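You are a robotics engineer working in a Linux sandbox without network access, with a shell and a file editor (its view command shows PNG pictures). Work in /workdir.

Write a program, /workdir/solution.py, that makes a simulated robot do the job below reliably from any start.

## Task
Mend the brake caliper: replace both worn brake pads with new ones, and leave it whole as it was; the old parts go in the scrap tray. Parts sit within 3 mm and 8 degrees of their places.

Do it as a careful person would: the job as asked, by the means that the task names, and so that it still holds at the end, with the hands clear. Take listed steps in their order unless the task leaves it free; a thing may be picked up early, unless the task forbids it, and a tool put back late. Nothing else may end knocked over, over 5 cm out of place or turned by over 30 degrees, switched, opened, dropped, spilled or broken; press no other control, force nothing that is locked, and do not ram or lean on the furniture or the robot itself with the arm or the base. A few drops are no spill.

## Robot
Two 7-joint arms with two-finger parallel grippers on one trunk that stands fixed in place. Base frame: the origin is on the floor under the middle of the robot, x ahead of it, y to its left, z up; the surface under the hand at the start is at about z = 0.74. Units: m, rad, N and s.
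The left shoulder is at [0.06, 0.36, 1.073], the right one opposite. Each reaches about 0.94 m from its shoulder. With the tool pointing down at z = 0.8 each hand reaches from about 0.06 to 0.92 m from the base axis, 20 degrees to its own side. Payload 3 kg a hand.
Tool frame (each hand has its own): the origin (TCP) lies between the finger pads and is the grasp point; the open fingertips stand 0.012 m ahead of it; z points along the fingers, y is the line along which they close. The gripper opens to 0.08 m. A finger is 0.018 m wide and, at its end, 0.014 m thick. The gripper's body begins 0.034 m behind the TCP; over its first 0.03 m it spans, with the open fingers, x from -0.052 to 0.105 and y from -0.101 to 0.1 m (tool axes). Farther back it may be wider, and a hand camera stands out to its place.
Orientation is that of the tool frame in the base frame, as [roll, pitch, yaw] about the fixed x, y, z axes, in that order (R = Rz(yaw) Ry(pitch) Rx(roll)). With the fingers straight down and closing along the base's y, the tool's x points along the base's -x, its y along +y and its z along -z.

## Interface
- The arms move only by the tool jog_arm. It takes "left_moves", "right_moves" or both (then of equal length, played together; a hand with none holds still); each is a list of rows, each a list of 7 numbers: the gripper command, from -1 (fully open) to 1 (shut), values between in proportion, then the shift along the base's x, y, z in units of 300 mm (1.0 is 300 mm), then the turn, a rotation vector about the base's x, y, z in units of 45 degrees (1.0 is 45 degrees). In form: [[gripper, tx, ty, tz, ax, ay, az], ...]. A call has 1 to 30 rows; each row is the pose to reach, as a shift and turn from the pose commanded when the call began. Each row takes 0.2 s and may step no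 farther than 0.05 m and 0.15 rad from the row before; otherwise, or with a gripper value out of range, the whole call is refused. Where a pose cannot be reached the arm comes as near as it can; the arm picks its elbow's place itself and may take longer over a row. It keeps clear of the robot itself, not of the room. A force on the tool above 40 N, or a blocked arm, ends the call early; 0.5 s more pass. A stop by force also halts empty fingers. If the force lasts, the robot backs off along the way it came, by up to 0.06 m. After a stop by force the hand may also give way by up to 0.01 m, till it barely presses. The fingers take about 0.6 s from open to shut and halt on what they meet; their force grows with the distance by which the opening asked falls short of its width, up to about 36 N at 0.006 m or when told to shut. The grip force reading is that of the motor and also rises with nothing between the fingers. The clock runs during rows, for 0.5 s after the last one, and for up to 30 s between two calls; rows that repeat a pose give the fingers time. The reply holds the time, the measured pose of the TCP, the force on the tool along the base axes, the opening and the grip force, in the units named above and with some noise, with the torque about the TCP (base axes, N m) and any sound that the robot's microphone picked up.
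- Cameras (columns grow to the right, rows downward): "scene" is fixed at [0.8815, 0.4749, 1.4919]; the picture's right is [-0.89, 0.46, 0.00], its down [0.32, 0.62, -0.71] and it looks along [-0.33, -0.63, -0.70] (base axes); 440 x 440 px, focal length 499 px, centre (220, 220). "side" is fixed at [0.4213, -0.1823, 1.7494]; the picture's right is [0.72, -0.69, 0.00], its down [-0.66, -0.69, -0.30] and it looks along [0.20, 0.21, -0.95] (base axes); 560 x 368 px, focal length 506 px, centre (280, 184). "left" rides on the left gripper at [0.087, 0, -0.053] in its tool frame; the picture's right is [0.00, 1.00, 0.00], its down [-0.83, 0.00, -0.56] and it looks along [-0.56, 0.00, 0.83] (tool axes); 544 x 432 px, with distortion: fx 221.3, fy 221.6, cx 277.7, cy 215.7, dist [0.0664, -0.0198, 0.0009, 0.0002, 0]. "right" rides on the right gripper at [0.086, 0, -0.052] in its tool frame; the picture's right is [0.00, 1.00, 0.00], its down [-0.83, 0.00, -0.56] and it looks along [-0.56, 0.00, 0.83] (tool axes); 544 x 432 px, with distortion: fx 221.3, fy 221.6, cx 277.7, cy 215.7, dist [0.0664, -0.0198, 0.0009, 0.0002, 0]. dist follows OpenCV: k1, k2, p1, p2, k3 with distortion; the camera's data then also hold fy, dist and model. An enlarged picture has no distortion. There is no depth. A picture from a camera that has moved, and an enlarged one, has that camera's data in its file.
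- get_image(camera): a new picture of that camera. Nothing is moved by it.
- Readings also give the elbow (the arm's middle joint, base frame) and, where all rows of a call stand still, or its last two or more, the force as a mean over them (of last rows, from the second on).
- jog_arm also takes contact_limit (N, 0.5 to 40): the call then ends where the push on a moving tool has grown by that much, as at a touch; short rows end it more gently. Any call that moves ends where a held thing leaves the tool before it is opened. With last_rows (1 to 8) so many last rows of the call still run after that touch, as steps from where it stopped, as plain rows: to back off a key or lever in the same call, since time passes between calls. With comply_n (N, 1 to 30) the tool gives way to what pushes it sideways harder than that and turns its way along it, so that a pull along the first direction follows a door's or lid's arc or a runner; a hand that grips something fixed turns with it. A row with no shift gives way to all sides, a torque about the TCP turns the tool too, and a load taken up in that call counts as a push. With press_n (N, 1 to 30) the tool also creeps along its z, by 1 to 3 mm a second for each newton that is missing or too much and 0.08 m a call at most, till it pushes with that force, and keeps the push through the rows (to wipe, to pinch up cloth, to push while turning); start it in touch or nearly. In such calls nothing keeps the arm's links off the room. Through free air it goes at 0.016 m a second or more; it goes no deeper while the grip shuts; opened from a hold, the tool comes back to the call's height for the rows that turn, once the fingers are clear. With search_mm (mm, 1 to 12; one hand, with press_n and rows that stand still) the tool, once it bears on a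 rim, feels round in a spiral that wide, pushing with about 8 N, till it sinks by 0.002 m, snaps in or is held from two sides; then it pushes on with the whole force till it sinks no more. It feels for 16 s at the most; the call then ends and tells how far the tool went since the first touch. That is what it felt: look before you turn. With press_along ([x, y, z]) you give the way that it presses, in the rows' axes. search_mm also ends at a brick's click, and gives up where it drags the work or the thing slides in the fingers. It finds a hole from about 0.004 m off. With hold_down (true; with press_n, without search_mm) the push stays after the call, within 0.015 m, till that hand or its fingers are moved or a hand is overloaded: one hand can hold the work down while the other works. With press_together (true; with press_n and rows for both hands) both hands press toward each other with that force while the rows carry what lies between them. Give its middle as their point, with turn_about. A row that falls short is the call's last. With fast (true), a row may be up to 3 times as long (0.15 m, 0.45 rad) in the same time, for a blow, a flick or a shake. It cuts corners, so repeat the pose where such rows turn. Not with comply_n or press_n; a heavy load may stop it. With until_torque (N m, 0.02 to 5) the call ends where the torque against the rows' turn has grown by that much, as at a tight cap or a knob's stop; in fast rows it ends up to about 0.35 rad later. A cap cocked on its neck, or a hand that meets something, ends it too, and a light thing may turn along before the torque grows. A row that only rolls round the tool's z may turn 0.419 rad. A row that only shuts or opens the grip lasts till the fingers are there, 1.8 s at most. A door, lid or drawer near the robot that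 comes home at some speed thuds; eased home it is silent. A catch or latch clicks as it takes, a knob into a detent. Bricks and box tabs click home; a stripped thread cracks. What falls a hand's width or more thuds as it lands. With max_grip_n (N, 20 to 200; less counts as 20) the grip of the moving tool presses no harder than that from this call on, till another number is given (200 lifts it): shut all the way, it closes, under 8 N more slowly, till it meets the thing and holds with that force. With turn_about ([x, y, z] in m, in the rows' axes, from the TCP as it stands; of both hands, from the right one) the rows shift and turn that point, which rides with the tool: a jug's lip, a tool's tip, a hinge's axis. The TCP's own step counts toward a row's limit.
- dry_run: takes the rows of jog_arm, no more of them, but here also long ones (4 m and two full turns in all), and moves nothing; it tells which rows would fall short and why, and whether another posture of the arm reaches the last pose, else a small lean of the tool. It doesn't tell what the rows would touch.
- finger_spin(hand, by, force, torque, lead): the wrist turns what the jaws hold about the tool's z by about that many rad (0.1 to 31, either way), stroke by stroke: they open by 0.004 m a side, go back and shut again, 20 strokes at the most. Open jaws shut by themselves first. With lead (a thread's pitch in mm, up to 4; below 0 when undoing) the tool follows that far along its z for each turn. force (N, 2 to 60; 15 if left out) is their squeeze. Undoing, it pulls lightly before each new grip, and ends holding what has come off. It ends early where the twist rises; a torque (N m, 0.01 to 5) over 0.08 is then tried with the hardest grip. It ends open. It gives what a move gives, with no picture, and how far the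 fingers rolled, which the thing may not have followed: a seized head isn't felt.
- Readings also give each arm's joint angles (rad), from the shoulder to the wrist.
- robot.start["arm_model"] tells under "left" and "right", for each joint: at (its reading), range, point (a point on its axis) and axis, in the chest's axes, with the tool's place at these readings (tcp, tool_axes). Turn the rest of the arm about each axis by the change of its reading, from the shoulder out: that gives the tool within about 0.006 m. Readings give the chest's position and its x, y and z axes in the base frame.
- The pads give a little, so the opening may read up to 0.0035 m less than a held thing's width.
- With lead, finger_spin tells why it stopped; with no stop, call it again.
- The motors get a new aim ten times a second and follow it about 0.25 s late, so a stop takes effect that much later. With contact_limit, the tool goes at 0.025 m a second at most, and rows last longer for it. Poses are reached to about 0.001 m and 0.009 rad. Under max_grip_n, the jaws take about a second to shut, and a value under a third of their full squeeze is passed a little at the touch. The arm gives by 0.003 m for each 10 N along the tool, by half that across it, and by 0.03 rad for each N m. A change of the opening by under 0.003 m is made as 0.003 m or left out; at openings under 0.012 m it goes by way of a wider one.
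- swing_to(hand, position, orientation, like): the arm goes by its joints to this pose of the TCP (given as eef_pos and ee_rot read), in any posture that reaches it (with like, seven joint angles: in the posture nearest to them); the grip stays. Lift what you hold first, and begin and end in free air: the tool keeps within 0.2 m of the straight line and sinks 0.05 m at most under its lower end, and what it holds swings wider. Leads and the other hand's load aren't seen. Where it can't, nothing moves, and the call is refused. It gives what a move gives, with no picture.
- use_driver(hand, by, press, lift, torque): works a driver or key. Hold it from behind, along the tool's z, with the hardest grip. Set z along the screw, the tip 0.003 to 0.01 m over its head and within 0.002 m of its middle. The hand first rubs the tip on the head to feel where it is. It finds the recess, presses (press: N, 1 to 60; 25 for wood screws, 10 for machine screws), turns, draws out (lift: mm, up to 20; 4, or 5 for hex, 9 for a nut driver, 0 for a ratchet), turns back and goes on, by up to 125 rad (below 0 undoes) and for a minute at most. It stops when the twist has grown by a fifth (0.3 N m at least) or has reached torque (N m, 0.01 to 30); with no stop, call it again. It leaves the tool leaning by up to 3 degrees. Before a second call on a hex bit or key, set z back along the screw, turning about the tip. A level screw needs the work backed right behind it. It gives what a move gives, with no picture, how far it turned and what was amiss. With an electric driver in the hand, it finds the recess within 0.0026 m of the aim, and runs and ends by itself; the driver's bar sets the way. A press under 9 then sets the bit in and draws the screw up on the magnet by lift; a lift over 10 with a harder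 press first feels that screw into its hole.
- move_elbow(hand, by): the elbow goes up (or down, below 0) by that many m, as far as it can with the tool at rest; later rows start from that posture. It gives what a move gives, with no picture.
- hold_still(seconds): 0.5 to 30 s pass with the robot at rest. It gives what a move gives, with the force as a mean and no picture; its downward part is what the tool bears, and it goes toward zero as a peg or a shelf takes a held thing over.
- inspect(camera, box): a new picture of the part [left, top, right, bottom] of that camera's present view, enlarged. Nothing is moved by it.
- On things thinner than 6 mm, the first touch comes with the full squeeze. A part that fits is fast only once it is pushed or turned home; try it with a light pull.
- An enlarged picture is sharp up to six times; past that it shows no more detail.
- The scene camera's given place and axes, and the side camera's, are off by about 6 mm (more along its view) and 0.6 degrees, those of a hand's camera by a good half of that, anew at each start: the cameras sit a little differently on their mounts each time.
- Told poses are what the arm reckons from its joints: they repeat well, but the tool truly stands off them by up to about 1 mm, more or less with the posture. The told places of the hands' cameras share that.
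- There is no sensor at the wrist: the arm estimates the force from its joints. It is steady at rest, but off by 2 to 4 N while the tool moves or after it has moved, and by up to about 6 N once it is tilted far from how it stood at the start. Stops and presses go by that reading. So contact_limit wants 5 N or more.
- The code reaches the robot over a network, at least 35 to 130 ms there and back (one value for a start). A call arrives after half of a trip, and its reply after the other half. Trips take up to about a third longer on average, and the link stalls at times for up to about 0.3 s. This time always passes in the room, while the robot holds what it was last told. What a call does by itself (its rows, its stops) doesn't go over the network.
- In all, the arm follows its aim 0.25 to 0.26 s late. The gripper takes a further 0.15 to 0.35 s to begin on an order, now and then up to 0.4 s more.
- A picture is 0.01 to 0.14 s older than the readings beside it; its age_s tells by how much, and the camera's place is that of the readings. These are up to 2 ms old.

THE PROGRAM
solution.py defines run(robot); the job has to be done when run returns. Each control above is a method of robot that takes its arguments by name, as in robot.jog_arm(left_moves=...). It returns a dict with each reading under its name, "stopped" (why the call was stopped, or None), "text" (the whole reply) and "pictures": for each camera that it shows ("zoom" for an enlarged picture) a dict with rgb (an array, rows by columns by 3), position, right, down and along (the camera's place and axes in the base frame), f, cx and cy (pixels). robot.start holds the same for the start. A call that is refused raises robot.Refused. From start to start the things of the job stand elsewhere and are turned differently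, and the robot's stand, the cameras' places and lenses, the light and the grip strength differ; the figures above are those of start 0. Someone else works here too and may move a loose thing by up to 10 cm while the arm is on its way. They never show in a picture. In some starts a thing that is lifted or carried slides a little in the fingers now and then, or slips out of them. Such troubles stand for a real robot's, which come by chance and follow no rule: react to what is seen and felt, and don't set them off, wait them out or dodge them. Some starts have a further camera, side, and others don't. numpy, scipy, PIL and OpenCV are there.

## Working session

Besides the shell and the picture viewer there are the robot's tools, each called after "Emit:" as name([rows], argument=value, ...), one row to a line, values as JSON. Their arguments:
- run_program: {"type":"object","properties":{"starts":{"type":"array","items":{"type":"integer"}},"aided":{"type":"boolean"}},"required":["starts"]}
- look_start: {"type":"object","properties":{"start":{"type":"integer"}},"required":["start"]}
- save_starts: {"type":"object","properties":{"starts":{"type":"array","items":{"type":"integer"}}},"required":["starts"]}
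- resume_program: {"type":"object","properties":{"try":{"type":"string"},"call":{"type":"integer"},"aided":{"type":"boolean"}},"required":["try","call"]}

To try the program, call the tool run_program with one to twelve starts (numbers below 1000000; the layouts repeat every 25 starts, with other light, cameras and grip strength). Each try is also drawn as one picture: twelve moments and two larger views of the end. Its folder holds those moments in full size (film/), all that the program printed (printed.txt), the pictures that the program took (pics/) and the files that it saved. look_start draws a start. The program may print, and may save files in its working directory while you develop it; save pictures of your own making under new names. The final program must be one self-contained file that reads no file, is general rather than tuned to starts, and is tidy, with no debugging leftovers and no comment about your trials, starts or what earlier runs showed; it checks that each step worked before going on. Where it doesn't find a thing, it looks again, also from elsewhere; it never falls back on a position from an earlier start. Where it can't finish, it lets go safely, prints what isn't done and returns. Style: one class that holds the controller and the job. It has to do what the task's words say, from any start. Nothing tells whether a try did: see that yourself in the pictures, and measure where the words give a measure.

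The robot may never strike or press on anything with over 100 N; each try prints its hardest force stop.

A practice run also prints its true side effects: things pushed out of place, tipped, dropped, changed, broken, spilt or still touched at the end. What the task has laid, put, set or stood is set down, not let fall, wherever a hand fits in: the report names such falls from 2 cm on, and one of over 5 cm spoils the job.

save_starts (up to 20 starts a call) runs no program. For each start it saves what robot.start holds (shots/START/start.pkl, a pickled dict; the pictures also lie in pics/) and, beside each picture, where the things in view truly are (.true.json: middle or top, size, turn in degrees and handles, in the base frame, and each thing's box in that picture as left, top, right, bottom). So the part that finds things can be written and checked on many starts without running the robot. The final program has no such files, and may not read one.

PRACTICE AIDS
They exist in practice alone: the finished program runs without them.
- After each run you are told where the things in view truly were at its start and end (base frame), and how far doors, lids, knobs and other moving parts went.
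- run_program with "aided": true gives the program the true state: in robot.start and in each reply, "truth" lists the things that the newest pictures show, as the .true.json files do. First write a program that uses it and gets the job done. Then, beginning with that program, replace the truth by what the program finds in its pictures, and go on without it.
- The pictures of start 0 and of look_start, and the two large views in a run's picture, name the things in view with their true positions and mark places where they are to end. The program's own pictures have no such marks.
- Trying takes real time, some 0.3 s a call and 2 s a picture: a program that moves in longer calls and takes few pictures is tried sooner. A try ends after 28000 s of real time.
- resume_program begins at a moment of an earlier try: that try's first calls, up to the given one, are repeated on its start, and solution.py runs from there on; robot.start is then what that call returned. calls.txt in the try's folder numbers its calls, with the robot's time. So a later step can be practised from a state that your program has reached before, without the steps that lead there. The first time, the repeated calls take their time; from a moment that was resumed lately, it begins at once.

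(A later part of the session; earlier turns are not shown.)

```bash
cd /workdir && sed -n 860,1282p job.py
```

```text
        part.in_hand = inv(view.tool) @ found

    def locate(self, arm, part, spread):
        """Measure a part near its last place, allowing it to lie askew if it does not show well."""
        view = self.look(arm, middle_of(part), part.radius)
        guesses = [part.pose @ stray for stray in part.strays] if part.dropped else [part.pose]

        def best_within(limits):
            results = [self.measure(arm, view, part, guess, limits, body=part.shown) for guess in guesses]
            return max(results, key=lambda result: result[1] + 0.05 * (result is results[0]))

        found, score = best_within(spread)
        if part.dropped or score < part.seen + (0 if part.seated else 0.15):
            wider = best_within(np.multiply(ASKEW, (1, 1, 1, part is not self.pin, 1, 1)))
            found, score = wider if wider[1] > max(score, part.seen) + 0.06 else (found, score)
        if score > part.seen:
            part.pose = found
        return score > part.seen

    def examine(self, arm, part):
        """Measure a part from just behind its grip, or from above if it has to be pinched."""
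        if not self.in_tray(part):
            grip = self.plan_grip(arm, part)
            above = pose(*middle_of(part) + (25, 0, 85)) @ DOWN
            arm.opening = grip.opening
            self.travel(arm, above if grip.kind == 'pinch' else grip.tool @ pose(z=-48), part.dropped)
        return self.locate(arm, part, (3, 3, 0.8, 2, 4, 4) if part.seated else (12, 12, 2, 2, 10, 20))

    def examine_tray(self, arm, tray):
        tray.pose = pose(*tray.pose[:2, 3], self.bench, rz=heading(tray.pose))
        self.travel(arm, tray.pose @ pose(-10, 0, 100) @ DOWN)
        view = self.look(arm, middle_of(tray), tray.radius)
        found, score = self.measure(arm, view, tray, tray.pose, (15, 15, 1, 0, 0, 10))
        if score > tray.seen:
            tray.pose = found
        return score > tray.seen

    def confirm(self, arm, part, expected, spread, body=None):
        """Look at a part that has been let go, and note where it lies."""
        part.pose, part.shown = expected, body or part.body
        if not self.locate(arm, part, spread):
            part.dropped = True
            raise RuntimeError(f'the {part.name} is not where it was put')

    def in_tray(self, part):
        return (part in self.worn and self.tray.pose is not None
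                and (abs(apply(inv(self.tray.pose), middle_of(part))) < (55, 75, 20)).all())

    # --------------------------------------------------------------------------------- handling

    @staticmethod
    def slant(part):
        """By how much a held part is turned in the fingers, its far end toward the camera."""
        return np.degrees(np.arctan2(-part.in_hand[0, 2], -part.in_hand[2, 2]))

    def grips(self, arm, part):
        """Ways to take a part, the best first: kind, pivot, the TCP's height over it, width, opening.

        The proper grip faces forward when the part is in its seat. A new pad that lies flat in the
        clearing is taken by its shoulders, at a slant from which it can be stood on its foot. The last
        resort is a pinch across the part's top.
        """
        flat = part in self.pads and abs(roll(part.pose)) > 50
        offset = inv(arm.caliper @ CLEARING) @ part.pose
        if flat and part in self.new and norm(offset[:3, 3]) < 40 and offset[0, 2] > 0.9:
            across = part.pose @ pose(z=-4, ry=-90, rz=180 * (roll(part.pose) < 0))
            yield 'shoulders', across @ pose(ry=47), 0, 43.5, 58
        if not flat and (part.seated or part.misses % 3 < 2):
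            facing = part.pose @ pose(*part.grip, rz=heading(part.seat)) @ pose(ry=-arm.lean * (part in self.pads))
            spare = 8 * (abs(part.pose[2, 3] - self.bench - BENCH_BELOW) > 18)
            depth = part.depth + 7 * (part is self.cover and part.pose[2, 2] < 0.7)
            yield 'proper', facing, depth, part.width, min(part.opening + spare, 80)
        points = apply(part.pose, part.body.points)
        top = points[points[:, 2] > points[:, 2].max() - 10]
        outlines = [(turn, apply(pose(rz=-turn), top)) for turn in range(-90, 91, 15) if not part.seated]
        for turn, outline in sorted(outlines, key=lambda pair: np.ptp(pair[1][:, 1])):
            low, high = outline.min(0), outline.max(0)
            width = high[1] - low[1]
            if width < 70:
                yield 'pinch', pose(rz=turn) @ pose(*(low + high)[:2] / 2, high[2]), 1, width, min(width + 14, 80)

    def plan_grip(self, arm, part):
        """The best grip for which the hand has room. If there is none, the part is to be sought anew."""
        for kind, pivot, depth, width, opening in self.grips(arm, part):
            tool = self.with_room(arm, part, pivot, pose(z=depth) @ DOWN, self.bench + 0.5, opening)
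            if tool is not None:
                return SimpleNamespace(kind=kind, tool=tool, width=width, opening=opening)
        part.pose = None
        raise RuntimeError(f'there is no room to take the {part.name}')

    def grasp(self, arm, part):
        """Close the fingers on a part that has just been measured."""
        grip = self.plan_grip(arm, part)
        arm.opening, way, pinch = grip.opening, grip.tool[:3, 2], grip.kind == 'pinch'
        self.travel(arm, grip.tool @ pose(z=-40), part.dropped)
        behind = self.approach(arm, grip.tool @ pose(z=-18), way)
        self.move(arm, pose(*18 * way) @ behind, step=4, contact_limit=8)
        if (grip.tool - self.tool(arm))[:3, 3] @ way > (9 if pinch else 3.8):
            raise RuntimeError(f'the fingers met something above the {part.name}')
        arm.opening = 0
        self.move(arm, arm.aim, max_grip_n=20 if part in self.worn or grip.kind == 'shoulders' else 200)
        self.move(arm, arm.aim, hold=1)
        if self.width(arm) < 1 and part.dropped and part.misses % 3 == 2:   # something else was taken for the part
            part.decoys, part.pose = [*part.decoys, middle_of(part)], None
        if self.width(arm) < 1 or not pinch and abs(self.width(arm) - grip.width) > 3:
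            raise RuntimeError(f'the fingers missed the {part.name}')
        part.in_hand = inv(self.tool(arm)) @ part.pose
        if pinch and self.shift(arm, 10 * UP, step=2, contact_limit=8):
            raise RuntimeError(f'the {part.name} is caught')
        if part.shown is RACKED_PAD and part.park is None:
            for new in self.new:
                new.park = pose(*apply(part.pose, PAD_FOOT)[:2], self.bench, rz=heading(part.pose))
        arm.held, arm.held_width, arm.grip = part, self.width(arm), grip.kind
        part.seated, part.misses, part.decoys = False, 0, []

    def withdraw(self, arm):
        """Take the held part clear of where it is: a threaded pin along its holes, all else upward."""
        where = self.place_of(arm, arm.held)
        x, y, z = (inv(arm.caliper @ self.pin.seat) @ where)[:3, 3]
        if arm.held is self.pin and x > -55 and np.hypot(y, z) < 5:
            self.shift(arm, -(64 + x) * arm.caliper[:3, 0], step=6)
        else:
            way = where[:3, 2] if arm.held in self.pads and where[2, 2] > 0.85 else UP
            self.shift(arm, way * np.clip(self.safe_level(arm) - arm.aim[2, 3], 0, arm.held.lift), step=7)

    def let_go(self, arm, opening, back=48):
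        if arm.held:
            arm.held.pose, arm.held.shown, arm.held = self.place_of(arm, arm.held), arm.held.body, None
        self.open_to(arm, min(opening, 80))
        self.move(arm, arm.aim @ pose(z=-back), step=15)

    def lower(self, arm, target, start=8):
        """Bring the held part down on what lies under it, which should be at the target."""
        for nudge, limit in ((0, 5), (0, 8), (-1.5, 8), (1.5, 8)):
            self.move(arm, pose(nudge, 0, start) @ target, step=20)
            self.move(arm, pose(nudge, 0, -3) @ target, step=2, contact_limit=limit)
            if self.tool(arm)[2, 3] < target[2, 3] + 3:
                return
        raise RuntimeError(f'something lies under the {arm.held.name}')

    def laying(self, arm, part, spot):
        """Tool pose that puts the held part at a spot, turned as the spot is as far as the hand has room."""
        pivot = spot @ pose(*part.grip)
        target = self.with_room(arm, part, pivot, inv(part.in_hand @ pose(*part.grip)), self.bench, arm.held_width)
        if target is None:
            raise RuntimeError(f'there is no room to put the {part.name} down')
        return target

    def resting_pose(self, part):
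        """How a held part is to stand on its spot.

        If it is held askew, it is turned so that the hand leans over it from the side with more
        room. A cover that cannot be righted in one go is stood on its end, or left on its back.
        """
        if part.park is None:
            raise RuntimeError(f'no place is known for the {part.name}')
        rest, askew = part.rests[0][1], self.slant(part)
        if part in self.new:
            leans_back = (part.park @ inv(part.in_hand))[0, 2] < 0
            return part.park @ rest @ pose(5.6 * leans_back, rz=180 * leans_back)
        tilt = 0 if part is not self.cover or abs(askew) < 100 else 93 if abs(askew) < 136 else 180
        turn = 180 * (askew > 25 and tilt < 180)
        return part.park @ pose(z=12, ry=np.sign(askew) * tilt, rz=turn) @ pose(z=-12) @ rest

    def set_aside(self, arm, part):
        """Lay a part on its spot of the bench, or stand a new pad in the rack."""
        spot, start = self.resting_pose(part), 24 if part in self.new else 8
        self.travel(arm, raised(self.laying(arm, part, spot), start + 7), part.dropped)
        self.measure_grip(arm)
        target = self.laying(arm, part, spot)
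        self.lower(arm, target, start)
        self.let_go(arm, arm.held_width + 16)
        part.pose, part.near = None, spot[:3, 3]
        if abs(roll(target @ part.in_hand)) < 40:
            self.confirm(arm, part, spot, (12, 12, 2, 2, 4, 20), part.rests[0][0])
        part.dropped = part.pose is None or abs(roll(part.pose)) > 45
        if part.dropped:
            raise RuntimeError(f'the {part.name} is not upright yet')

    def tray_spot(self, arm, part):
        self.find(arm, self.tray, self.examine_tray)
        return at_level(self.tray.pose @ pose(0, 35 * part.side), self.bench + 4)

    def tow(self, arm, part):
        """Put a pinched part down in the clearing, its top end ahead; or in the tray if it is a worn pad."""
        if part in self.worn:
            spot = self.tray_spot(arm, part)
        else:
            spot = arm.caliper @ CLEARING @ pose(rz=180 * (part in self.new and part.in_hand[0, 2] > 0))
        self.travel(arm, raised(spot @ DOWN, self.hang(arm, DOWN) + 35))
        self.move(arm, raised(spot @ DOWN, 12), step=3, contact_limit=5)
        part.near, part.dropped = spot[:3, 3], True
        self.let_go(arm, arm.held_width + 12)
        if abs(part.pose[2, 0]) < 0.98:
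            part.pose = None

    def swing(self, arm, spot, hinge, tilts, depth):
        """Stand the held pad's foot on a spot and, pressing it down, turn it in the fingers about a hinge.

        The hinge is given in the tool's frame. Tilts are pairs of angles for the pad and for the
        tool, toward the spot's -x; the first is how they meet the ground.
        """
        length = norm((apply(arm.held.in_hand, PAD_FOOT) - hinge)[::2])
        path = [spot @ pose(ry=-pad_tilt) @ pose(z=length, ry=pad_tilt - tool_tilt) @ DOWN @ pose(*-hinge)
                for pad_tilt, tool_tilt in tilts]
        self.travel(arm, raised(path[0], 40))
        self.lower(arm, raised(path[0], 1))
        for target in path[1:]:
            self.move(arm, raised(target, -depth), step=4)

    def straighten(self, arm, part, wanted):
        """Give a pad that is held askew the wanted slant in the fingers, working on the bare bench."""
        self.measure_grip(arm)
        slant, hinge = self.slant(part), apply(part.in_hand, part.grip if arm.grip == 'proper' else (0, 0, -7))
        way = np.sign(slant - wanted)
        leans = way * np.linspace(np.clip(42 - abs(slant), 0, 15), 20, 6)
        spot = arm.caliper @ CLEARING @ pose(rz=90 + 90 * way)
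        self.swing(arm, spot, hinge, zip(leans, leans + np.linspace(slant, wanted, 6)), 3)
        part.in_hand = pose(*hinge, ry=wanted - slant) @ pose(*-hinge) @ part.in_hand
        self.shift(arm, 25 * UP, step=8)
        self.measure_grip(arm)

    def scrap(self, arm, part):
        """Stand a worn pad on its edge in the tray, and let it swing down in the fingers till it almost lies."""
        spot = self.tray_spot(arm, part) @ pose(25)
        self.measure_grip(arm)
        lean = np.degrees(np.arctan2(*apply(part.in_hand, PAD_FOOT)[::2]))
        first = max(25 - lean, 15)
        tilts = (first, first + lean), (30, 22), (35, 19), (45, 12), (55, 6), (65, 0), (72, 0)
        self.swing(arm, spot, np.zeros(3), tilts, 1)
        lying, part.dropped = spot @ pose(PAD_FOOT[2], 0, 3, ry=-90) @ pose(rz=heading(part.seat)), False
        self.let_go(arm, arm.held_width + 12, 70)
        self.confirm(arm, part, lying, (14, 8, 2.5, 2, 5, 15))
        self.find(arm, self.tray, self.examine_tray)
        if not self.in_tray(part):
            raise RuntimeError(f'the {part.name} is not in the tray')

    def line_up(self, arm, part, way, distance):
        """Hold a part at a distance from its seat, and measure it and the caliper in one picture."""
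        self.travel(arm, pose(*-way * distance) @ arm.caliper @ part.seat @ inv(part.in_hand))
        view = self.look(arm, middle_of(part, pose(*-way * distance / 2) @ arm.caliper @ part.seat), 65)
        self.measure_grip(arm, view)
        found, score = self.measure(arm, view, self.caliper, arm.caliper, (1.2, 1.2, 1.2, 0, 0, 0.4))
        return found if score > self.caliper.seen else arm.caliper

    def slide_in(self, arm, part, way, entry, standoff, nudges, limit, slack):
        """Slide a part along a way to within `slack` of its seat, with a light push.

        Where it catches, it is drawn back, measured again and tried with the next nudge sideways.
        Gives the tool's pose for the part at home.
        """
        for number, nudge in enumerate(nudges):
            caliper = self.line_up(arm, part, way, standoff + 3 * number)
            home = caliper @ pose(*nudge) @ part.seat @ inv(part.in_hand)
            start = self.approach(arm, pose(*-way * entry) @ home, way)
            self.move(arm, pose(*way * (entry + 1)) @ start, step=3, contact_limit=limit)
            if (home - self.tool(arm))[:3, 3] @ way < slack:
                return caliper @ part.seat @ inv(part.in_hand)
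            self.move(arm, start, step=8)
        raise RuntimeError(f'the {part.name} does not go in')

    def press_home(self, arm, way, home, overshoot, limit):
        """Push firmly toward the tool's pose at home, and tell whether the part was heard to snap in."""
        self.shift(arm, way * ((home - self.tool(arm))[:3, 3] @ way + overshoot), step=3, contact_limit=limit)
        snapped = 'snap' in self.reply['text']
        self.move(arm, self.tool(arm))
        return snapped

    def leave_seated(self, arm, part):
        self.let_go(arm, part.opening)
        seat, part.dropped = arm.caliper @ part.seat, False
        self.confirm(arm, part, seat, (4, 3, 4, 3, 6, 4))
        if norm(middle_of(part) - middle_of(part, seat)) > 2.3 or norm(difference(part.pose, seat)[1]) > 6.5:
            raise RuntimeError(f'the {part.name} is not seated')
        part.seated = True

    def fit_pad(self, arm, part):
        """Slide the pad in where its slot leaves it most play, then set it back against the piston."""
        nudges = [(dx - 1.15 * part.side, dy, 0) for dx, dy in ((0, 0), (1, 0), (-1, 0), (0, 1.2), (0, -1.2))]
        home = self.slide_in(arm, part, -UP, 42, 60, nudges, 8, 2.5)
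        self.shift(arm, UP)
        self.shift(arm, np.append((home - self.tool(arm))[:2, 3], 0))
        self.shift(arm, -2.5 * UP, step=2, contact_limit=5)
        self.let_go(arm, arm.held_width + 3.5, 5)   # opened wider, the fingertips could wedge in the slot
        self.leave_seated(arm, part)

    def fit_spring(self, arm, part):
        """Pass the spring between the pads' tabs edge first, then level it, which spreads them."""
        caliper = self.line_up(arm, part, -UP, 32)

        def holding(x, z, tilt):
            return caliper @ pose(x, 0, z, ry=-tilt) @ inv(part.in_hand)

        self.move(arm, holding(3, 30, 38))
        self.approach(arm, holding(3, 25, 38), -UP)
        for target in (holding(2.2, 21, 38), holding(0, 17, 38), holding(0, 11, 38)):
            if self.move(arm, target, step=3, contact_limit=8):
                raise RuntimeError('the pad spring catches on a pad')
        self.move(arm, holding(0, 11, 19))
        self.move(arm, holding(0, 11, 0))
        self.lower(arm, holding(0, 0, 0))
        self.leave_seated(arm, part)

    def fit_pin(self, arm, part):
        """Thread the pin and push it home, if need be with the shut fingertips on its head."""
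        way = arm.caliper[:3, 0]
        nudges = [(0, dy, dz) for dy, dz in ((0, 0), (0, 1.2), (0, -1.2), (1, 0), (-1, 0))]
        home = self.slide_in(arm, part, way, 54, 74, nudges, 10, 28)
        if not self.press_home(arm, way, home, 4, 20):
            self.let_go(arm, part.opening, 16)
            part.pose = arm.caliper @ part.seat
            arm.opening, home = 0, part.pose @ pose(-21.2, 0, 6.5) @ DOWN
            self.move(arm, pose(*-34 * way + 16 * UP) @ home, hold=3)
            self.approach(arm, pose(*-34 * way) @ home, -UP)
            if not any(self.press_home(arm, way, home, 10, limit) for limit in (28, 34)):
                raise RuntimeError('the pad pin did not snap in')
            self.shift(arm, -6 * way)
        self.leave_seated(arm, part)

    def fit_cover(self, arm, part):
        nudges = [(dx, dy, 0) for dx, dy in ((0, 0), (1, 0), (-1, 0), (0, 1), (0, -1))]
        home = self.slide_in(arm, part, -UP, 22, 32, nudges, 8, 4)
        if not any(self.press_home(arm, -UP, home, 14 + extra, 34 + extra) for extra in (0, 3)):
            raise RuntimeError('the dust cover did not snap on')
        self.leave_seated(arm, part)

    # -------------------------------------------------------------------------------------- job

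    def recover(self, arm, part):
        """After a failed step: keep what is still held, else note where it fell, and get clear."""
        self.mind_elbow(arm)
        part.misses += not arm.held
        if arm.held and abs(self.width(arm) - arm.held_width) < 3.5:
            self.withdraw(arm)
            return
        if arm.held:
            for alike in self.new if part in self.new else [part]:
                alike.dropped = True
            part.near = middle_of(part, self.place_of(arm, part))
            places = [place for place in (part.pose, arm.caliper @ part.seat)
                      if norm((middle_of(part, place) - part.near)[:2]) < 55]
            part.pose, arm.held = places[0] if places else None, None
        self.let_go(arm, max(part.opening, arm.opening, self.width(arm) + 5 * (arm.opening == 0)), 30)

    def attempt(self, arm, part, deliver):
        """Take a part, unless it is held, and deliver it. A bad grip is changed first."""
        self.use(arm)
        if not arm.held:
            self.find(arm, part, self.examine)
            if self.in_tray(part):
                return True
            self.grasp(arm, part)
            self.withdraw(arm)
        wanted = arm.lean * (part in self.pads and arm.grip == 'proper')
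        askew = abs(self.slant(part) - wanted) > 18
        if arm.grip == 'pinch':
            self.tow(arm, part)
        elif askew and part in self.new:
            self.straighten(arm, part, wanted)
        elif (askew or arm.grip != 'proper') and deliver not in (self.set_aside, self.scrap):
            self.set_aside(arm, part)
        else:
            deliver(arm, part)
            return True
        return False

    def carry(self, arm, part, deliver):
        """Deliver a part, starting again from wherever it is when a step fails."""
        failed = False
        for _ in range(ATTEMPTS):
            try:
                if failed:
                    self.recover(arm, part)
                    arm.aim = self.tool(arm)
                failed = False
                if self.attempt(arm, part, deliver):
                    return
            except self.troubles as trouble:
                print(f'{part.name}: {trouble}')
                failed = True
            if max(part.searches, self.tray.searches) >= SEARCHES:
                break
        raise RuntimeError(f'gave up on the {part.name}')

    def abandon(self, arm):
        """Set down what the arm holds, open its fingers and take it out of the way."""
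        if arm.held:
            with suppress(*self.troubles):
                self.withdraw(arm)
                self.travel(arm, arm.caliper @ pose(-170, 90 * arm.side, 0) @ DOWN)
                self.shift(arm, -BENCH_BELOW * UP, step=3, contact_limit=6)
        self.let_go(arm, self.width(arm) + 10)
        self.stand_by(arm)

    def repair(self, to_do):
        """Do the job, striking each step off the list once it has been checked."""
        self.survey()
        main = self.left if self.caliper.pose[1, 3] > 15 else self.right
        self.use(main)
        self.choose_parking(main)
        while to_do:
            _, arm, part, deliver = to_do[0]
            self.carry(arm or main, part, deliver)
            to_do.pop(0)
        self.stand_by(main)

    def work(self):
        to_do = [*(('take off', None, part, self.set_aside) for part in (self.cover, self.pin, self.spring)),
                 *(('scrap', self.right, part, self.scrap) for part in self.worn),
                 *(('fit', self.left, part, self.fit_pad) for part in self.new),
                 ('refit', None, self.spring, self.fit_spring), ('refit', None, self.pin, self.fit_pin),
                 ('refit', None, self.cover, self.fit_cover)]
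        try:
            self.repair(to_do)
        except self.troubles as trouble:
            print(f'Stopped: {trouble}. Not done:', ', '.join(f'{verb} the {part.name}' for verb, _, part, _ in to_do))
            for arm in self.arms if self.caliper.pose is not None else ():
                with suppress(*self.troubles):
                    self.abandon(arm)


def run(robot):
    CaliperRepair(robot).work()
```

```bash
cd /workdir && ls; ls -d runs/* tries/* 2>/dev/null | tail -15; cat tools/lg.sh
```

```text
__pycache__
dev
job.py
pics
runs
shots
solution.py
src
start0
tools
runs/043_start231
runs/043_start232
runs/043_start233
runs/043_start234
runs/043_start236
runs/044_start250
runs/044_start251
runs/044_start253
runs/044_start255
runs/044_start256
runs/044_start257
runs/044_start258
runs/044_start259
runs/044_start260
runs/044_start261
#!/bin/bash
# lg.sh run from to : log lines of calls from..to
awk -v a=$2 -v b=$3 '/^[0-9]+ /{n=$1} n>=a&&n<=b' /workdir/runs/$1/log.txt | grep -v "^[0-9]* LOOK" | sed -E 's/  +/ /g; s/stopped in row ([0-9]+) \((left|right) hand\): the force on the tool changed.*/TOUCH\1/; s/ ey -?[0-9.]+//' | cut -c1-${4:-170}
```

```bash
cd /workdir && for d in runs/044_*; do echo "== $d"; grep -i "RECOG\|SCAN\|nowhere" $d/log.txt | cut -c1-130 | head -24; done 2>/dev/null | head -230
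```

```text
== runs/044_start250
1 LOOK scan/look
2 LOOK scan/recognise/look
      fit v0 recognise CALIPER 0.19 [648.  -61.1 810.8   0.    2.1  -9.3] d [ 16.8 -17.9   0.8   0.    2.1  15.7]
      fit v0 recognise CALIPER 0.64 [658.6 -57.  806.5  -0.    0.4  -0.1] d [ 20.1 -19.6  -3.5  -0.    0.4  -0.1]
      fit v0 recognise CALIPER 0.24 [666.  -51.1 810.    0.   -2.1   7.9] d [ 21.8 -24.9   0.1   0.   -2.1 -17.1]
4 LOOK recognise/look
      fit v1 recognise TRAY 0.32 [ 667.2 -341.3  736.5   -0.     0.3  -89.7] d [ 22.   11.1   0.   -0.    0.3 -14.7]
      fit v1 recognise TRAY 0.16 [ 622.7 -311.8  738.9    0.    -0.9  -56.7] d [-28.2 -11.9   2.4   0.   -0.9 -11.7]
      fit v1 recognise TRAY 0.75 [ 646.  -324.9  733.6    0.     2.4    0.1] d [-3.3 -2.8 -3.   0.   2.4 15.1]
      fit v1 recognise TRAY 0.75 [ 645.3 -324.1  736.6    0.     2.5   -0.1] d [ -4.7   0.2   0.1   0.    2.5 -15.1]
      fit v1 recognise TRAY 0.18 [ 622.4 -336.1  738.4   -0.    -1.6   56.4] d [-29.8  10.8   1.9  -0.   -1.6  11.4]
      fit v1 recognise TRAY 0.31 [ 666.  -306.1  736.4    0.    -0.3   90. ] d [ 20.2 -10.4  -0.1   0.   -0.3  15. ]
108 LOOK find/scan/look
109 LOOK find/scan/recognise/look
      fit v11 recognise SPRING 0.11 [ 529.1 -106.5  746.6    0.8   14.3  -82.7] d [ 0.3 12.5  6.7  0.8 14.3 -7.7]
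      fit v11 recognise SPRING 0.11 [ 528.7 -115.5  748.8    3.4    7.   -50.1] d [12.1  4.6  9.2  3.4  7.  -5.1]
      fit v11 recognise SPRING 0.52 [ 518.  -111.1  739.    -0.1   -0.3   -0.3] d [ 0.9  0.1 -0.6 -0.1 -0.3 14.7]
      fit v11 recognise SPRING 0.51 [ 518.1 -111.1  738.8   -0.    -0.3   -0.2] d [  0.9  -0.3  -0.8  -0.   -0.3 -15.2]
      fit v11 recognise SPRING 0.13 [ 518.3 -107.6  736.1    1.1  -11.3   41.9] d [  2.    1.5  -3.7   1.1 -11.3  -3.1]
      fit v11 recognise SPRING 0.16 [ 529.4 -117.   746.6   -0.9    8.8   78.5] d [ -1.6 -13.3   6.9  -0.9   8.8   3.5]
      fit v11 recognise SPRING 0.12 [ 526.4 -108.4  754.2  175.4   77.4   95.6] d [ 6.2  9.1  6.7  1.  12.6 -4.7]
      fit v11 recognise SPRING 0.20 [ 504.4 -105.2  742.4   -3.3   85.1  -34.6] d [-6.8 -3.3 -3.2 -0.3 -4.9 13.7]
      fit v11 recognise SPRING 0.34 [ 514.  -109.4  745.3 -177.4   64.4 -178.6] d [ 2.3  2.2 -3.6 -1.2 25.6 13.5]
      fit v11 recognise SPRING 0.39 [ 512.7 -110.8  747.4  178.2   64.1  178.7] d [  1.5  -0.1  -1.5   0.9  25.9 -14.3]
== runs/044_start251
1 LOOK scan/look
2 LOOK scan/recognise/look
      fit v0 recognise CALIPER 0.17 [748.8 -19.  809.7  -0.    2.  -11.6] d [ -5.6 -11.5  -0.3  -0.    2.   13.4]
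      fit v0 recognise CALIPER 0.55 [754.   -8.6 813.3   0.   -0.1   0.2] d [-2.4  1.9  3.3  0.  -0.1  0.2]
      fit v0 recognise CALIPER 0.22 [765.7  -8.5 807.7  -0.   -4.3   8.9] d [ 13.7  -3.4  -2.1  -0.   -4.3 -16.1]
4 LOOK recognise/look
      fit v1 recognise TRAY 0.32 [ 762.9 -290.6  743.4   -0.    -0.3  -89.9] d [ 20.8  14.5   0.2  -0.   -0.3 -14.9]
      fit v1 recognise TRAY 0.16 [ 717.3 -259.3  744.1    0.    -0.7  -52.9] d [-29.3  -8.    0.8   0.   -0.7  -7.9]
      fit v1 recognise TRAY 0.72 [ 747.4 -275.7  736.7    0.     0.3    0.1] d [ 4.3 -0.5 -6.6  0.   0.3 15.1]
      fit v1 recognise TRAY 0.72 [ 747.4 -275.7  736.7    0.     0.3    0.1] d [  3.5  -2.6  -6.6   0.    0.3 -14.9]
      fit v1 recognise TRAY 0.15 [ 720.  -287.9  743.4    0.     0.7   52.6] d [-26.1   6.9   0.1   0.    0.7   7.6]
      fit v1 recognise TRAY 0.34 [ 762.8 -256.6  743.5    0.     0.1   90.1] d [ 21.9 -14.2   0.2   0.    0.1  15.1]
96 LOOK find/scan/look
97 LOOK find/scan/recognise/look
      fit v11 recognise SPRING 0.12 [566.2 -29.2 739.8   0.1  -6.  -79.3] d [  4.  -12.3  -0.3   0.1  -6.   -4.3]
      fit v11 recognise SPRING 0.06 [565.4 -19.9 739.1   0.6 -16.4 -37.1] d [-11.1  -7.3  -1.2   0.6 -16.4   7.9]
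      fit v11 recognise SPRING 0.22 [577.8 -21.8 738.1   0.2  10.7   1.2] d [ 2.2  0.3 -2.1  0.2 10.7 16.2]
      fit v11 recognise SPRING 0.70 [576.7 -21.9 739.   -0.1   0.4  10.8] d [-0.2 -0.2 -1.1 -0.1  0.4 -4.2]
      fit v11 recognise SPRING 0.08 [571.3 -15.5 739.   -0.  -10.6  32.9] d [ -0.8   8.4  -1.2  -0.  -10.6 -12.1]
      fit v11 recognise SPRING 0.07 [589.1 -29.7 740.9   0.1   0.9  79.6] d [ -4.6 -13.9   0.9   0.1   0.9   4.6]
105 LOOK find/scan/look
106 LOOK find/scan/recognise/look
      fit v13 recognise SPRING 0.42 [727.2  10.3 733.4   0.3   9.4 -81.1] d [ -3.  -11.9  -6.7   0.3   9.4  -6.1]
      fit v13 recognise SPRING 0.00 [753.2  12.2 748.9  -0.8  17.5 -39.5] d [ 9.6 11.9  8.5 -0.8 17.5  5.5]
== runs/044_start253
1 LOOK scan/look
2 LOOK scan/recognise/look
      fit v0 recognise CALIPER 0.23 [620.7 -60.3 812.7  -0.    1.2 -13.4] d [18.5 -1.9  2.7 -0.   1.2 11.6]
      fit v0 recognise CALIPER 0.56 [606.2 -54.  806.    0.   -0.2   0.4] d [ 2.9 -3.5 -4.   0.  -0.2  0.4]
      fit v0 recognise CALIPER 0.24 [614.2 -59.8 807.2  -0.   -3.9  11.3] d [ 10.1 -14.   -2.6  -0.   -3.9 -13.7]
4 LOOK recognise/look
      fit v1 recognise TRAY 0.29 [ 579.8 -306.2  735.4   -0.     1.3  -89.7] d [-25.5 -14.7  -0.6  -0.    1.3 -14.7]
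      fit v1 recognise TRAY 0.17 [ 636.5 -340.2  736.     0.    -1.1  -45.6] d [33.9 16.4 -0.   0.  -1.1 -0.6]
      fit v1 recognise TRAY 0.81 [ 599.5 -326.7  736.8    0.     0.1    0.2] d [-1.3  0.5  0.8  0.   0.1 15.2]
      fit v1 recognise TRAY 0.80 [ 599.9 -326.7  736.7   -0.     0.     0.2] d [ -0.6   1.    0.8  -0.    0.  -14.8]
      fit v1 recognise TRAY 0.16 [ 586.5 -332.5  736.6    0.    -0.4   61.4] d [-13.7   6.5   0.6   0.   -0.4  16.4]
      fit v1 recognise TRAY 0.39 [ 605.  -306.4  732.3    0.    -0.    90.2] d [21.6  1.2 -3.6  0.  -0.  15.2]
106 LOOK find/scan/look
107 LOOK find/scan/recognise/look
      fit v11 recognise SPRING 0.01 [545.4 -22.1 742.1  -0.1   0.4 -79. ] d [-7.9  6.4  2.3 -0.1  0.4 -4. ]
      fit v11 recognise SPRING 0.04 [525.8 -32.1 734.5   0.    7.6 -47.5] d [ -9.6 -11.4  -5.4   0.    7.6  -2.5]
      fit v11 recognise SPRING 0.13 [531.2 -26.5 736.7   0.1 -23.4   0.4] d [-13.5   1.5  -3.6   0.1 -23.4  15.4]
      fit v11 recognise SPRING 0.10 [531.3 -31.5 735.7  -0.1 -11.3  14.1] d [-10.9   2.5  -4.2  -0.1 -11.3  -0.9]
      fit v11 recognise SPRING 0.11 [549.6 -40.6 743.5   0.3  23.   54.1] d [  1.9 -12.    3.1   0.3  23.    9.1]
      fit v11 recognise SPRING 0.05 [550.5 -28.9 743.8   0.3   1.1  73.1] d [ 5.  -8.3  4.   0.3  1.1 -1.9]
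      fit v11 recognise SPRING 0.04 [528.8 -24.6 742.7   9.6  88.1 -67.8] d [ -3.4 -10.6  -3.4   0.3  -1.9  -2.3]
      fit v11 recognise SPRING 0.04 [ 520.6  -28.1  740.6 -168.5   89.4  148.8] d [-10.6 -12.   -5.8  -0.1   0.6   2.3]
      fit v11 recognise SPRING 0.10 [ 524.3  -31.1  742.7 -157.8   88.7 -157.9] d [-10.2  -2.4  -3.8  -0.5   1.2  14.9]
      fit v11 recognise SPRING 0.09 [524.1 -29.6 743.3 166.4  87.6 167.1] d [ -9.8   4.7  -3.3   0.6   2.3 -14.3]
== runs/044_start255
1 LOOK scan/look
2 LOOK scan/recognise/look
      fit v0 recognise CALIPER 0.24 [714.2 -12.  809.2  -0.   -0.3  -9.6] d [15.2 -3.  -0.8 -0.  -0.3 15.4]
      fit v0 recognise CALIPER 0.53 [704.9  -8.4 803.3   0.   -0.4  -0.1] d [ 3.3 -5.4 -6.7  0.  -0.4 -0.1]
      fit v0 recognise CALIPER 0.33 [729.7 -17.7 810.3   0.   -0.6  21.2] d [ 19.6 -25.1   0.3   0.   -0.6  -3.8]
4 LOOK recognise/look
      fit v1 recognise TRAY 0.32 [ 717.6 -291.2  733.1    0.     0.2  -90.1] d [ 22.7  15.9  -0.1   0.    0.2 -15.1]
      fit v1 recognise TRAY 0.17 [ 715.2 -296.6  733.6    0.     2.2  -29.2] d [30.4 -2.9  0.3  0.   2.2 15.8]
      fit v1 recognise TRAY 0.76 [ 696.7 -273.6  731.5   -0.     1.1   -1.5] d [ 0.6  0.  -1.8 -0.   1.1 13.5]
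      fit v1 recognise TRAY 0.76 [ 696.5 -272.8  733.6   -0.     1.3   -0.2] d [  0.7   0.5   0.3  -0.    1.3 -15.2]
      fit v1 recognise TRAY 0.18 [ 679.2 -284.2  732.6    0.     1.1   56.6] d [-19.4   4.6  -0.7   0.    1.1  11.6]
      fit v1 recognise TRAY 0.34 [ 719.  -255.7  733.5    0.     0.6   87.1] d [ 23.2 -17.2   0.3   0.    0.6  12.1]
43 LOOK find/scan/look
44 LOOK find/scan/recognise/look
      fit v5 recognise COVER 0.07 [489.3  18.9 739.9  -0.5   4.2 -66.1] d [ -4.3 -12.    0.1  -0.5   4.2   8.9]
      fit v5 recognise COVER 0.06 [491.9  11.8 741.8  -0.1   3.8 -58.7] d [ -3.  -11.3   1.9  -0.1   3.8 -13.7]
      fit v5 recognise COVER 0.10 [487.6  15.3 740.    0.1   1.4   0.2] d [-13.8  -5.1   0.2   0.1   1.4  15.2]
      fit v5 recognise COVER 0.10 [487.6  19.3 742.    0.3   1.4   0.1] d [-13.4   6.2   2.2   0.3   1.4 -14.9]
      fit v5 recognise COVER 0.04 [493.7   0.9 740.9   0.4   6.4  49. ] d [-15.4  -4.9   0.9   0.4   6.4   4. ]
      fit v5 recognise COVER 0.03 [482.3   6.7 740.2   1.6  -1.1  81. ] d [-15.2  16.5   0.4   1.6  -1.1   6. ]
      fit v5 recognise COVER 0.09 [491.3  19.5 774.4 180.   -5.  116. ] d [ -7.2 -10.6  -0.7   0.    5.   11. ]
      fit v5 recognise COVER 0.08 [493.9  15.2 774.4 180.   -1.7 125.3] d [-5.7 -7.3 -0.7  0.   1.7 -9.7]
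      fit v5 recognise COVER 0.05 [ 488.5   21.8  775.5  179.9    5.1 -179.9] d [-13.5   1.6   0.5   0.1  -5.1  15.1]
      fit v5 recognise COVER 0.05 [ 489.1   13.6  774.1  179.9    1.6 -178.6] d [-13.5   0.4  -1.    0.1  -1.6 -13.6]
== runs/044_start256
1 LOOK scan/look
2 LOOK scan/recognise/look
      fit v0 recognise CALIPER 0.23 [618.4 -17.1 811.6  -0.   -1.  -10.7] d [16.6 -3.6  1.6 -0.  -1.  14.3]
      fit v0 recognise CALIPER 0.58 [605.4  -5.4 812.4  -0.   -0.2   0.3] d [-0.4  1.6  2.4 -0.  -0.2  0.3]
      fit v0 recognise CALIPER 0.25 [624.9 -17.4 808.4   0.   -3.1  15.8] d [ 16.1 -18.   -1.5   0.   -3.1  -9.2]
4 LOOK recognise/look
      fit v1 recognise TRAY 0.26 [ 571.6 -261.5  741.9   -0.     2.1  -89.2] d [-22.4 -15.5  -0.5  -0.    2.1 -14.2]
      fit v1 recognise TRAY 0.16 [ 608.2 -304.   742.7    0.     0.8  -29.1] d [28.5 -5.8  0.3  0.   0.8 15.9]
      fit v1 recognise TRAY 0.72 [ 592.1 -281.1  737.2    0.     3.2   -0.3] d [ 1.1 -0.9 -5.2  0.   3.2 14.7]
      fit v1 recognise TRAY 0.72 [ 591.  -278.7  743.7    0.     2.6   -0.3] d [ -0.2   1.3   1.3   0.    2.6 -15.3]
      fit v1 recognise TRAY 0.17 [ 574.  -293.6  741.8    0.     0.6   53.1] d [-22.5   3.4  -0.6   0.    0.6   8.1]
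      fit v1 recognise TRAY 0.33 [ 612.7 -259.8  742.6   -0.    -0.8   88.4] d [ 24.4 -14.5   0.2  -0.   -0.8  13.4]
97 LOOK find/scan/look
98 LOOK find/scan/recognise/look
      fit v11 recognise SPRING 0.10 [515.9   0.1 736.5  -2.9  16.6 -74.8] d [-5.5  5.8 -3.9 -2.9 16.6  0.2]
      fit v11 recognise SPRING 0.12 [513.1  -9.1 736.8  -1.    6.9 -38.3] d [ 1.8  0.1 -3.3 -1.   6.9  6.7]
      fit v11 recognise SPRING 0.57 [513.6  -9.1 739.6  -0.3   0.2  -0. ] d [ 1.3 -0.3 -0.5 -0.3  0.2 15. ]
      fit v11 recognise SPRING 0.58 [513.6  -9.1 739.6  -0.1   0.2   0.1] d [  0.9  -0.9  -0.5  -0.1   0.2 -14.9]
      fit v11 recognise SPRING 0.18 [508.6  -7.8 741.    0.1  23.2  30.1] d [  0.2   2.5   0.4   0.1  23.2 -14.9]
      fit v11 recognise SPRING 0.09 [513.8 -14.4 745.8  -1.6   2.3  88. ] d [-5.2 -2.6  5.7 -1.6  2.3 13. ]
      fit v11 recognise SPRING 0.13 [ 513.2    4.3  742.8  -20.8   84.  -100.6] d [-5.6  3.4 -3.1 -2.1 -5.6 -4.7]
      fit v11 recognise SPRING 0.19 [499.5  -4.3 742.9  -3.4  86.3 -34.2] d [-5.8 -4.8 -3.3 -0.2 -3.7 14.2]
      fit v11 recognise SPRING 0.52 [ 510.1   -9.1  744.6 -177.4   72.3 -177.9] d [ 3.9  0.3 -3.9 -0.8 17.7 14.4]
      fit v11 recognise SPRING 0.51 [510.1  -9.1 744.6 177.4  72.2 178.4] d [  3.5  -1.5  -4.    0.8  17.7 -13.9]
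== runs/044_start257
1 LOOK scan/look
2 LOOK scan/recognise/look
      fit v0 recognise CALIPER 0.19 [662.9  79.4 808.9  -0.   -3.8 -10. ] d [18.6 -4.4 -1.  -0.  -3.8 15. ]
      fit v0 recognise CALIPER 0.61 [654.6  89.5 807.8  -0.    0.2   0.3] d [ 2.3 -1.  -2.2 -0.   0.2  0.3]
      fit v0 recognise CALIPER 0.21 [682.1  77.6 810.5   0.   -0.1  21.9] d [ 21.9 -24.4   0.5   0.   -0.1  -3.1]
4 LOOK recognise/look
      fit v1 recognise TRAY 0.38 [ 666.1 -155.8  737.4    0.    -0.9  -90.4] d [-12.6  30.3  -0.4   0.   -0.9 -15.4]
      fit v1 recognise TRAY 0.19 [ 621.9 -193.2  738.2    0.    -2.2  -29.1] d [ -1.1 -25.5   0.4   0.   -2.2  15.9]
      fit v1 recognise TRAY 0.83 [ 647.6 -175.2  734.6   -0.     0.1    0.2] d [ 7.2  2.3 -3.2 -0.   0.1 15.2]
      fit v1 recognise TRAY 0.83 [ 647.6 -175.2  734.6   -0.     0.1    0.2] d [  7.4  -1.7  -3.2  -0.    0.1 -14.8]
      fit v1 recognise TRAY 0.18 [ 613.8 -193.6  737.2    0.     1.3   38.1] d [-30.9   5.8  -0.6   0.    1.3  -6.9]
      fit v1 recognise TRAY 0.37 [ 666.1 -155.8  737.5   -0.     0.9   89.6] d [ 26.1 -19.9  -0.3  -0.    0.9  14.6]
106 LOOK find/scan/look
107 LOOK find/scan/recognise/look
      fit v11 recognise SPRING -0.00 [586.8  89.4 739.3   0.4  -1.  -74. ] d [ 1.4 -4.3 -0.4  0.4 -1.   1. ]
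      fit v11 recognise SPRING 0.08 [600.7  99.2 744.9  -0.3  31.1 -58.2] d [  5.3  11.5   4.3  -0.3  31.1 -13.2]
      fit v11 recognise SPRING 0.06 [602.2  90.8 745.5  -0.3 -24.7   2.1] d [  9.    1.2   5.2  -0.3 -24.7  17.1]
      fit v11 recognise SPRING 0.18 [601.9  96.2 745.7   0.2 -20.8  -0. ] d [  9.8   1.8   5.5   0.2 -20.8 -15. ]
      fit v11 recognise SPRING 0.06 [598.5  95.8 742.3  -0.    8.3  52.5] d [ 9.3 -2.8  2.5 -0.   8.3  7.5]
      fit v11 recognise SPRING 0.05 [593.5  82.2 740.3   0.1  -3.5  70.6] d [-9.1 -5.4  0.6  0.1 -3.5 -4.4]
      fit v11 recognise SPRING 0.07 [ 592.2   84.6  749.4 -161.7   88.   135.8] d [13.9  1.1  3.  -0.6  1.9 12.5]
      fit v11 recognise SPRING 0.04 [ 589.9  101.8  747.5  -55.    89.9 -100.8] d [-0.9  6.4  1.3 -0.1 -0.1 -0.8]
      fit v11 recognise SPRING 0.05 [ 596.7   96.   752.  -175.1   81.4 -175.3] d [11.1  7.1  4.8 -0.7  8.6 14.7]
      fit v11 recognise SPRING 0.05 [596.4  95.9 752.1 174.5  83.4 175.3] d [ 12.9   0.7   5.1   0.6   6.6 -14.2]
== runs/044_start258
1 LOOK scan/look
2 LOOK scan/recognise/look
      fit v0 recognise CALIPER 0.19 [742.2  32.7 810.3   0.   -1.7 -10. ] d [ -7.9 -11.5   0.3   0.   -1.7  15. ]
      fit v0 recognise CALIPER 0.56 [755.9  40.9 811.6  -0.    0.1   0.4] d [-0.3  1.4  1.6 -0.   0.1  0.4]
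      fit v0 recognise CALIPER 0.18 [765.6  42.8 807.3  -0.   -4.1   9.2] d [ 14.5  -2.3  -2.6  -0.   -4.1 -15.8]
4 LOOK recognise/look
      fit v1 recognise TRAY 0.33 [ 766.1 -240.4  740.9    0.     0.4  -89.7] d [ 24.7  22.6  -0.7   0.    0.4 -14.7]
      fit v1 recognise TRAY 0.17 [ 766.4 -205.9  742.5    0.    -1.9  -31.9] d [ 7.8 31.8  0.9  0.  -1.9 13.1]
      fit v1 recognise TRAY 0.76 [ 745.7 -223.9  738.2   -0.     1.4    0.1] d [ 8.4  0.9 -3.4 -0.   1.4 15.1]
      fit v1 recognise TRAY 0.77 [ 746.9 -222.6  739.3    0.    -0.2    0.2] d [  8.7  -2.3  -2.3   0.   -0.2 -14.8]
      fit v1 recognise TRAY 0.19 [ 717.2 -208.3  741.1    0.    -0.5   29.7] d [ -4.6  24.8  -0.5   0.   -0.5 -15.3]
      fit v1 recognise TRAY 0.32 [ 765.8 -205.8  741.4   -0.     0.2   90.1] d [ 23.5 -22.6  -0.2  -0.    0.2  15.1]
96 LOOK find/scan/look
97 LOOK find/scan/recognise/look
      fit v11 recognise SPRING 0.18 [688.6  61.4 743.2   0.    6.3 -85.4] d [  4.5   4.3   3.1   0.    6.3 -10.4]
      fit v11 recognise SPRING 0.10 [676.9  54.1 736.8  -0.1  12.3 -43.2] d [  3.7 -11.4  -3.4  -0.1  12.3   1.8]
      fit v11 recognise SPRING 0.30 [681.7  55.2 744.8  -1.2 -28.3  -0.5] d [ -2.4  -9.5   3.9  -1.2 -28.3  14.5]
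      fit v11 recognise SPRING 0.22 [683.4  55.1 740.7  -0.2 -24.8  -0.9] d [ -4.8  -7.8   0.   -0.2 -24.8 -15.9]
      fit v11 recognise SPRING 0.10 [674.5  65.  737.5  -0.6  20.   53.8] d [-3.3  7.5 -3.  -0.6 20.   8.8]
      fit v11 recognise SPRING 0.17 [692.7  60.2 744.6  -0.1 -12.2  87.5] d [ -2.5 -10.3   4.4  -0.1 -12.2  12.5]
      fit v11 recognise SPRING 0.31 [ 695.5   69.9  753.  -174.2   87.7  109. ] d [ 3.8 13.   6.1 -0.2  2.3 -1.9]
      fit v11 recognise SPRING 0.22 [ 684.    51.1  752.2 -169.9   87.9  161.8] d [15.7 -6.7  5.4 -0.4  2.1 16.7]
      fit v11 recognise SPRING 0.29 [675.8  55.  743.   -3.4  63.8  -4.2] d [  0.7  -9.   -0.7  -1.6 -26.1  14.6]
      fit v11 recognise SPRING 0.28 [675.5  55.3 742.9   0.7  68.7   0.8] d [ -4.   -7.8  -1.3   0.3 -21.3 -14.9]
== runs/044_start259
1 LOOK scan/look
2 LOOK scan/recognise/look
      fit v0 recognise CALIPER 0.19 [709.7 -22.9 812.    0.   -3.5 -10. ] d [17.2 -4.8  2.1  0.  -3.5 15. ]
      fit v0 recognise CALIPER 0.55 [701.1 -12.  810.6   0.    0.4  -0.2] d [ 0.6 -0.   0.6  0.   0.4 -0.2]
      fit v0 recognise CALIPER 0.22 [723.3 -24.  808.2   0.   -3.8  20.2] d [ 20.3 -21.1  -1.6   0.   -3.8  -4.8]
4 LOOK recognise/look
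      fit v1 recognise TRAY 0.31 [ 712.9 -291.3  741.2    0.    -3.   -89.4] d [ 19.9  17.3   0.6   0.   -3.  -14.4]
      fit v1 recognise TRAY 0.15 [ 709.4 -301.4  740.5   -0.     0.4  -29.3] d [31.4 -5.3 -0.1 -0.   0.4 15.7]
      fit v1 recognise TRAY 0.70 [ 694.6 -275.5  735.8   -0.     2.2   -0.2] d [ 4.2  1.1 -4.8 -0.   2.2 14.8]
      fit v1 recognise TRAY 0.69 [ 694.8 -275.6  735.6   -0.     2.2   -0.3] d [  4.3  -1.2  -5.   -0.    2.2 -15.3]
      fit v1 recognise TRAY 0.14 [ 663.3 -291.4  741.9   -0.    -1.1   49.1] d [-31.3   8.3   1.3  -0.   -1.1   4.1]
      fit v1 recognise TRAY 0.32 [ 713.9 -259.3  741.9    0.    -0.    89.9] d [ 21.5 -17.8   1.3   0.   -0.   14.9]
97 LOOK find/scan/look
98 LOOK find/scan/recognise/look
      fit v11 recognise SPRING 0.09 [613.9  -3.3 736.8  -2.6  25.  -67.9] d [-2.   5.3 -3.5 -2.6 25.   7.1]
      fit v11 recognise SPRING 0.08 [608.4  -8.4 739.8   0.1   9.1 -40.1] d [-0.9 -1.   0.   0.1  9.1  4.9]
      fit v11 recognise SPRING 0.53 [612.   -8.6 739.1  -0.5  -0.6   0.2] d [ 1.2  0.8 -0.6 -0.5 -0.6 15.2]
      fit v11 recognise SPRING 0.53 [611.9  -8.6 739.2  -0.3  -0.4   0.3] d [  1.4   0.1  -0.5  -0.3  -0.4 -14.7]
      fit v11 recognise SPRING 0.13 [609.7  -8.1 736.8   1.3  11.4  35.9] d [ 1.2  0.9 -3.   1.3 11.4 -9.1]
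      fit v11 recognise SPRING 0.06 [613.5 -13.8 744.1  -0.7   1.7  89.5] d [-3.8 -3.9  4.4 -0.7  1.7 14.5]
      fit v11 recognise SPRING 0.08 [610.5   4.1 744.2 -18.9  86.4 -95. ] d [-6.1  3.2 -1.6 -1.2 -3.4 -1.1]
      fit v11 recognise SPRING 0.21 [ 598.4   -3.8  741.8 -176.2   86.2  153.2] d [-6.  -3.3 -4.8 -0.3  3.8 14.4]
      fit v11 recognise SPRING 0.52 [ 608.1   -8.6  744.8 -178.    67.1 -178.2] d [ 3.3  1.3 -3.9 -0.8 22.9 14.7]
      fit v11 recognise SPRING 0.52 [608.2  -8.6 744.7 178.4  67.2 179.5] d [  3.7  -0.4  -4.1   0.7  22.8 -13.7]
== runs/044_start260
1 LOOK scan/look
2 LOOK scan/recognise/look
      fit v0 recognise CALIPER 0.24 [616.9  27.8 811.   -0.    1.2 -10. ] d [14.  -3.9  1.  -0.   1.2 15. ]
      fit v0 recognise CALIPER 0.60 [602.8  40.1 814.3  -0.    0.1   0.2] d [-1.8  2.6  4.3 -0.   0.1  0.2]
      fit v0 recognise CALIPER 0.31 [611.2  32.4 809.9  -0.   -4.3   9.8] d [  8.6  -8.7   0.1  -0.   -4.3 -15.2]
4 LOOK recognise/look
      fit v1 recognise TRAY 0.43 [ 560.3 -215.4  744.2    0.     0.5  -90.4] d [-15.8 -29.4  -0.1   0.    0.5 -15.4]
      fit v1 recognise TRAY 0.16 [ 622.6 -207.7  744.5    0.    -0.1  -28.9] d [10.  32.1  0.2  0.  -0.1 16.1]
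      fit v1 recognise TRAY 0.72 [ 593.4 -222.   738.2   -0.     1.9   -0.4] d [ 1.   1.6 -6.1 -0.   1.9 14.6]
      fit v1 recognise TRAY 0.72 [ 593.4 -222.   738.2   -0.     1.9   -0.4] d [  1.6   0.9  -6.1  -0.    1.9 -15.4]
      fit v1 recognise TRAY 0.12 [ 613.  -198.8  743.6    0.     0.2   51.2] d [31.6  3.  -0.7  0.   0.2  6.2]
      fit v1 recognise TRAY 0.42 [ 569.3 -240.8  744.4    0.    -0.4   89.6] d [-23.2  18.1   0.1   0.   -0.4  14.6]
99 LOOK find/scan/look
100 LOOK find/scan/recognise/look
      fit v12 recognise SPRING 0.06 [704.2 150.7 752.4   2.5 -12.9 -76.8] d [  7.4  10.7  12.3   2.5 -12.9  -1.8]
      fit v12 recognise SPRING 0.02 [690.5 144.1 735.6  -0.3  -5.7 -38.1] d [ 7.6 -9.4 -4.3 -0.3 -5.7  6.9]
      fit v12 recognise SPRING 0.14 [686.7 166.5 740.    0.2  -1.4 -15.5] d [-7.2  8.5  0.1  0.2 -1.4 -0.5]
      fit v12 recognise SPRING 0.06 [696.9 160.3 746.7   0.3  12.6  12.2] d [ 7.8  2.1  6.6  0.3 12.6 -2.8]
      fit v12 recognise SPRING 0.07 [696.5 160.5 745.4   0.6 -11.6  32.2] d [  5.3  -0.6   5.3   0.6 -11.6 -12.8]
      fit v12 recognise SPRING 0.12 [706.  162.7 750.7   1.6  20.4  64.9] d [ 12.  -13.2  10.3   1.6  20.4 -10.1]
      fit v12 recognise SPRING 0.07 [704.6 153.3 757.5 173.7  76.9  93.3] d [12.9 11.4  9.6  1.5 13.  -5.3]
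      fit v12 recognise SPRING 0.00 [683.6 149.2 741.7   3.6  85.8 -39.8] d [  6.2 -10.4  -4.3   0.3  -4.2   1.6]
      fit v12 recognise SPRING 0.08 [678.9 153.3 740.2  -3.   84.5 -18.7] d [-4.6 -6.3 -5.6 -0.3 -5.4 -0.6]
      fit v12 recognise SPRING 0.00 [ 680.7  141.3  739.6 -167.5   88.2 -148.5] d [ -7.6 -11.5  -7.1  -0.4   1.7   4.1]
== runs/044_start261
1 LOOK scan/look
2 LOOK scan/recognise/look
      fit v0 recognise CALIPER 0.24 [606.8  83.9 807.4   0.   -3.2  -8.6] d [16.9 -5.6 -2.5  0.  -3.2 16.4]
      fit v0 recognise CALIPER 0.57 [599.8  93.  806.3   0.    0.4  -0.1] d [ 2.  -2.6 -3.7  0.   0.4 -0.1]
```

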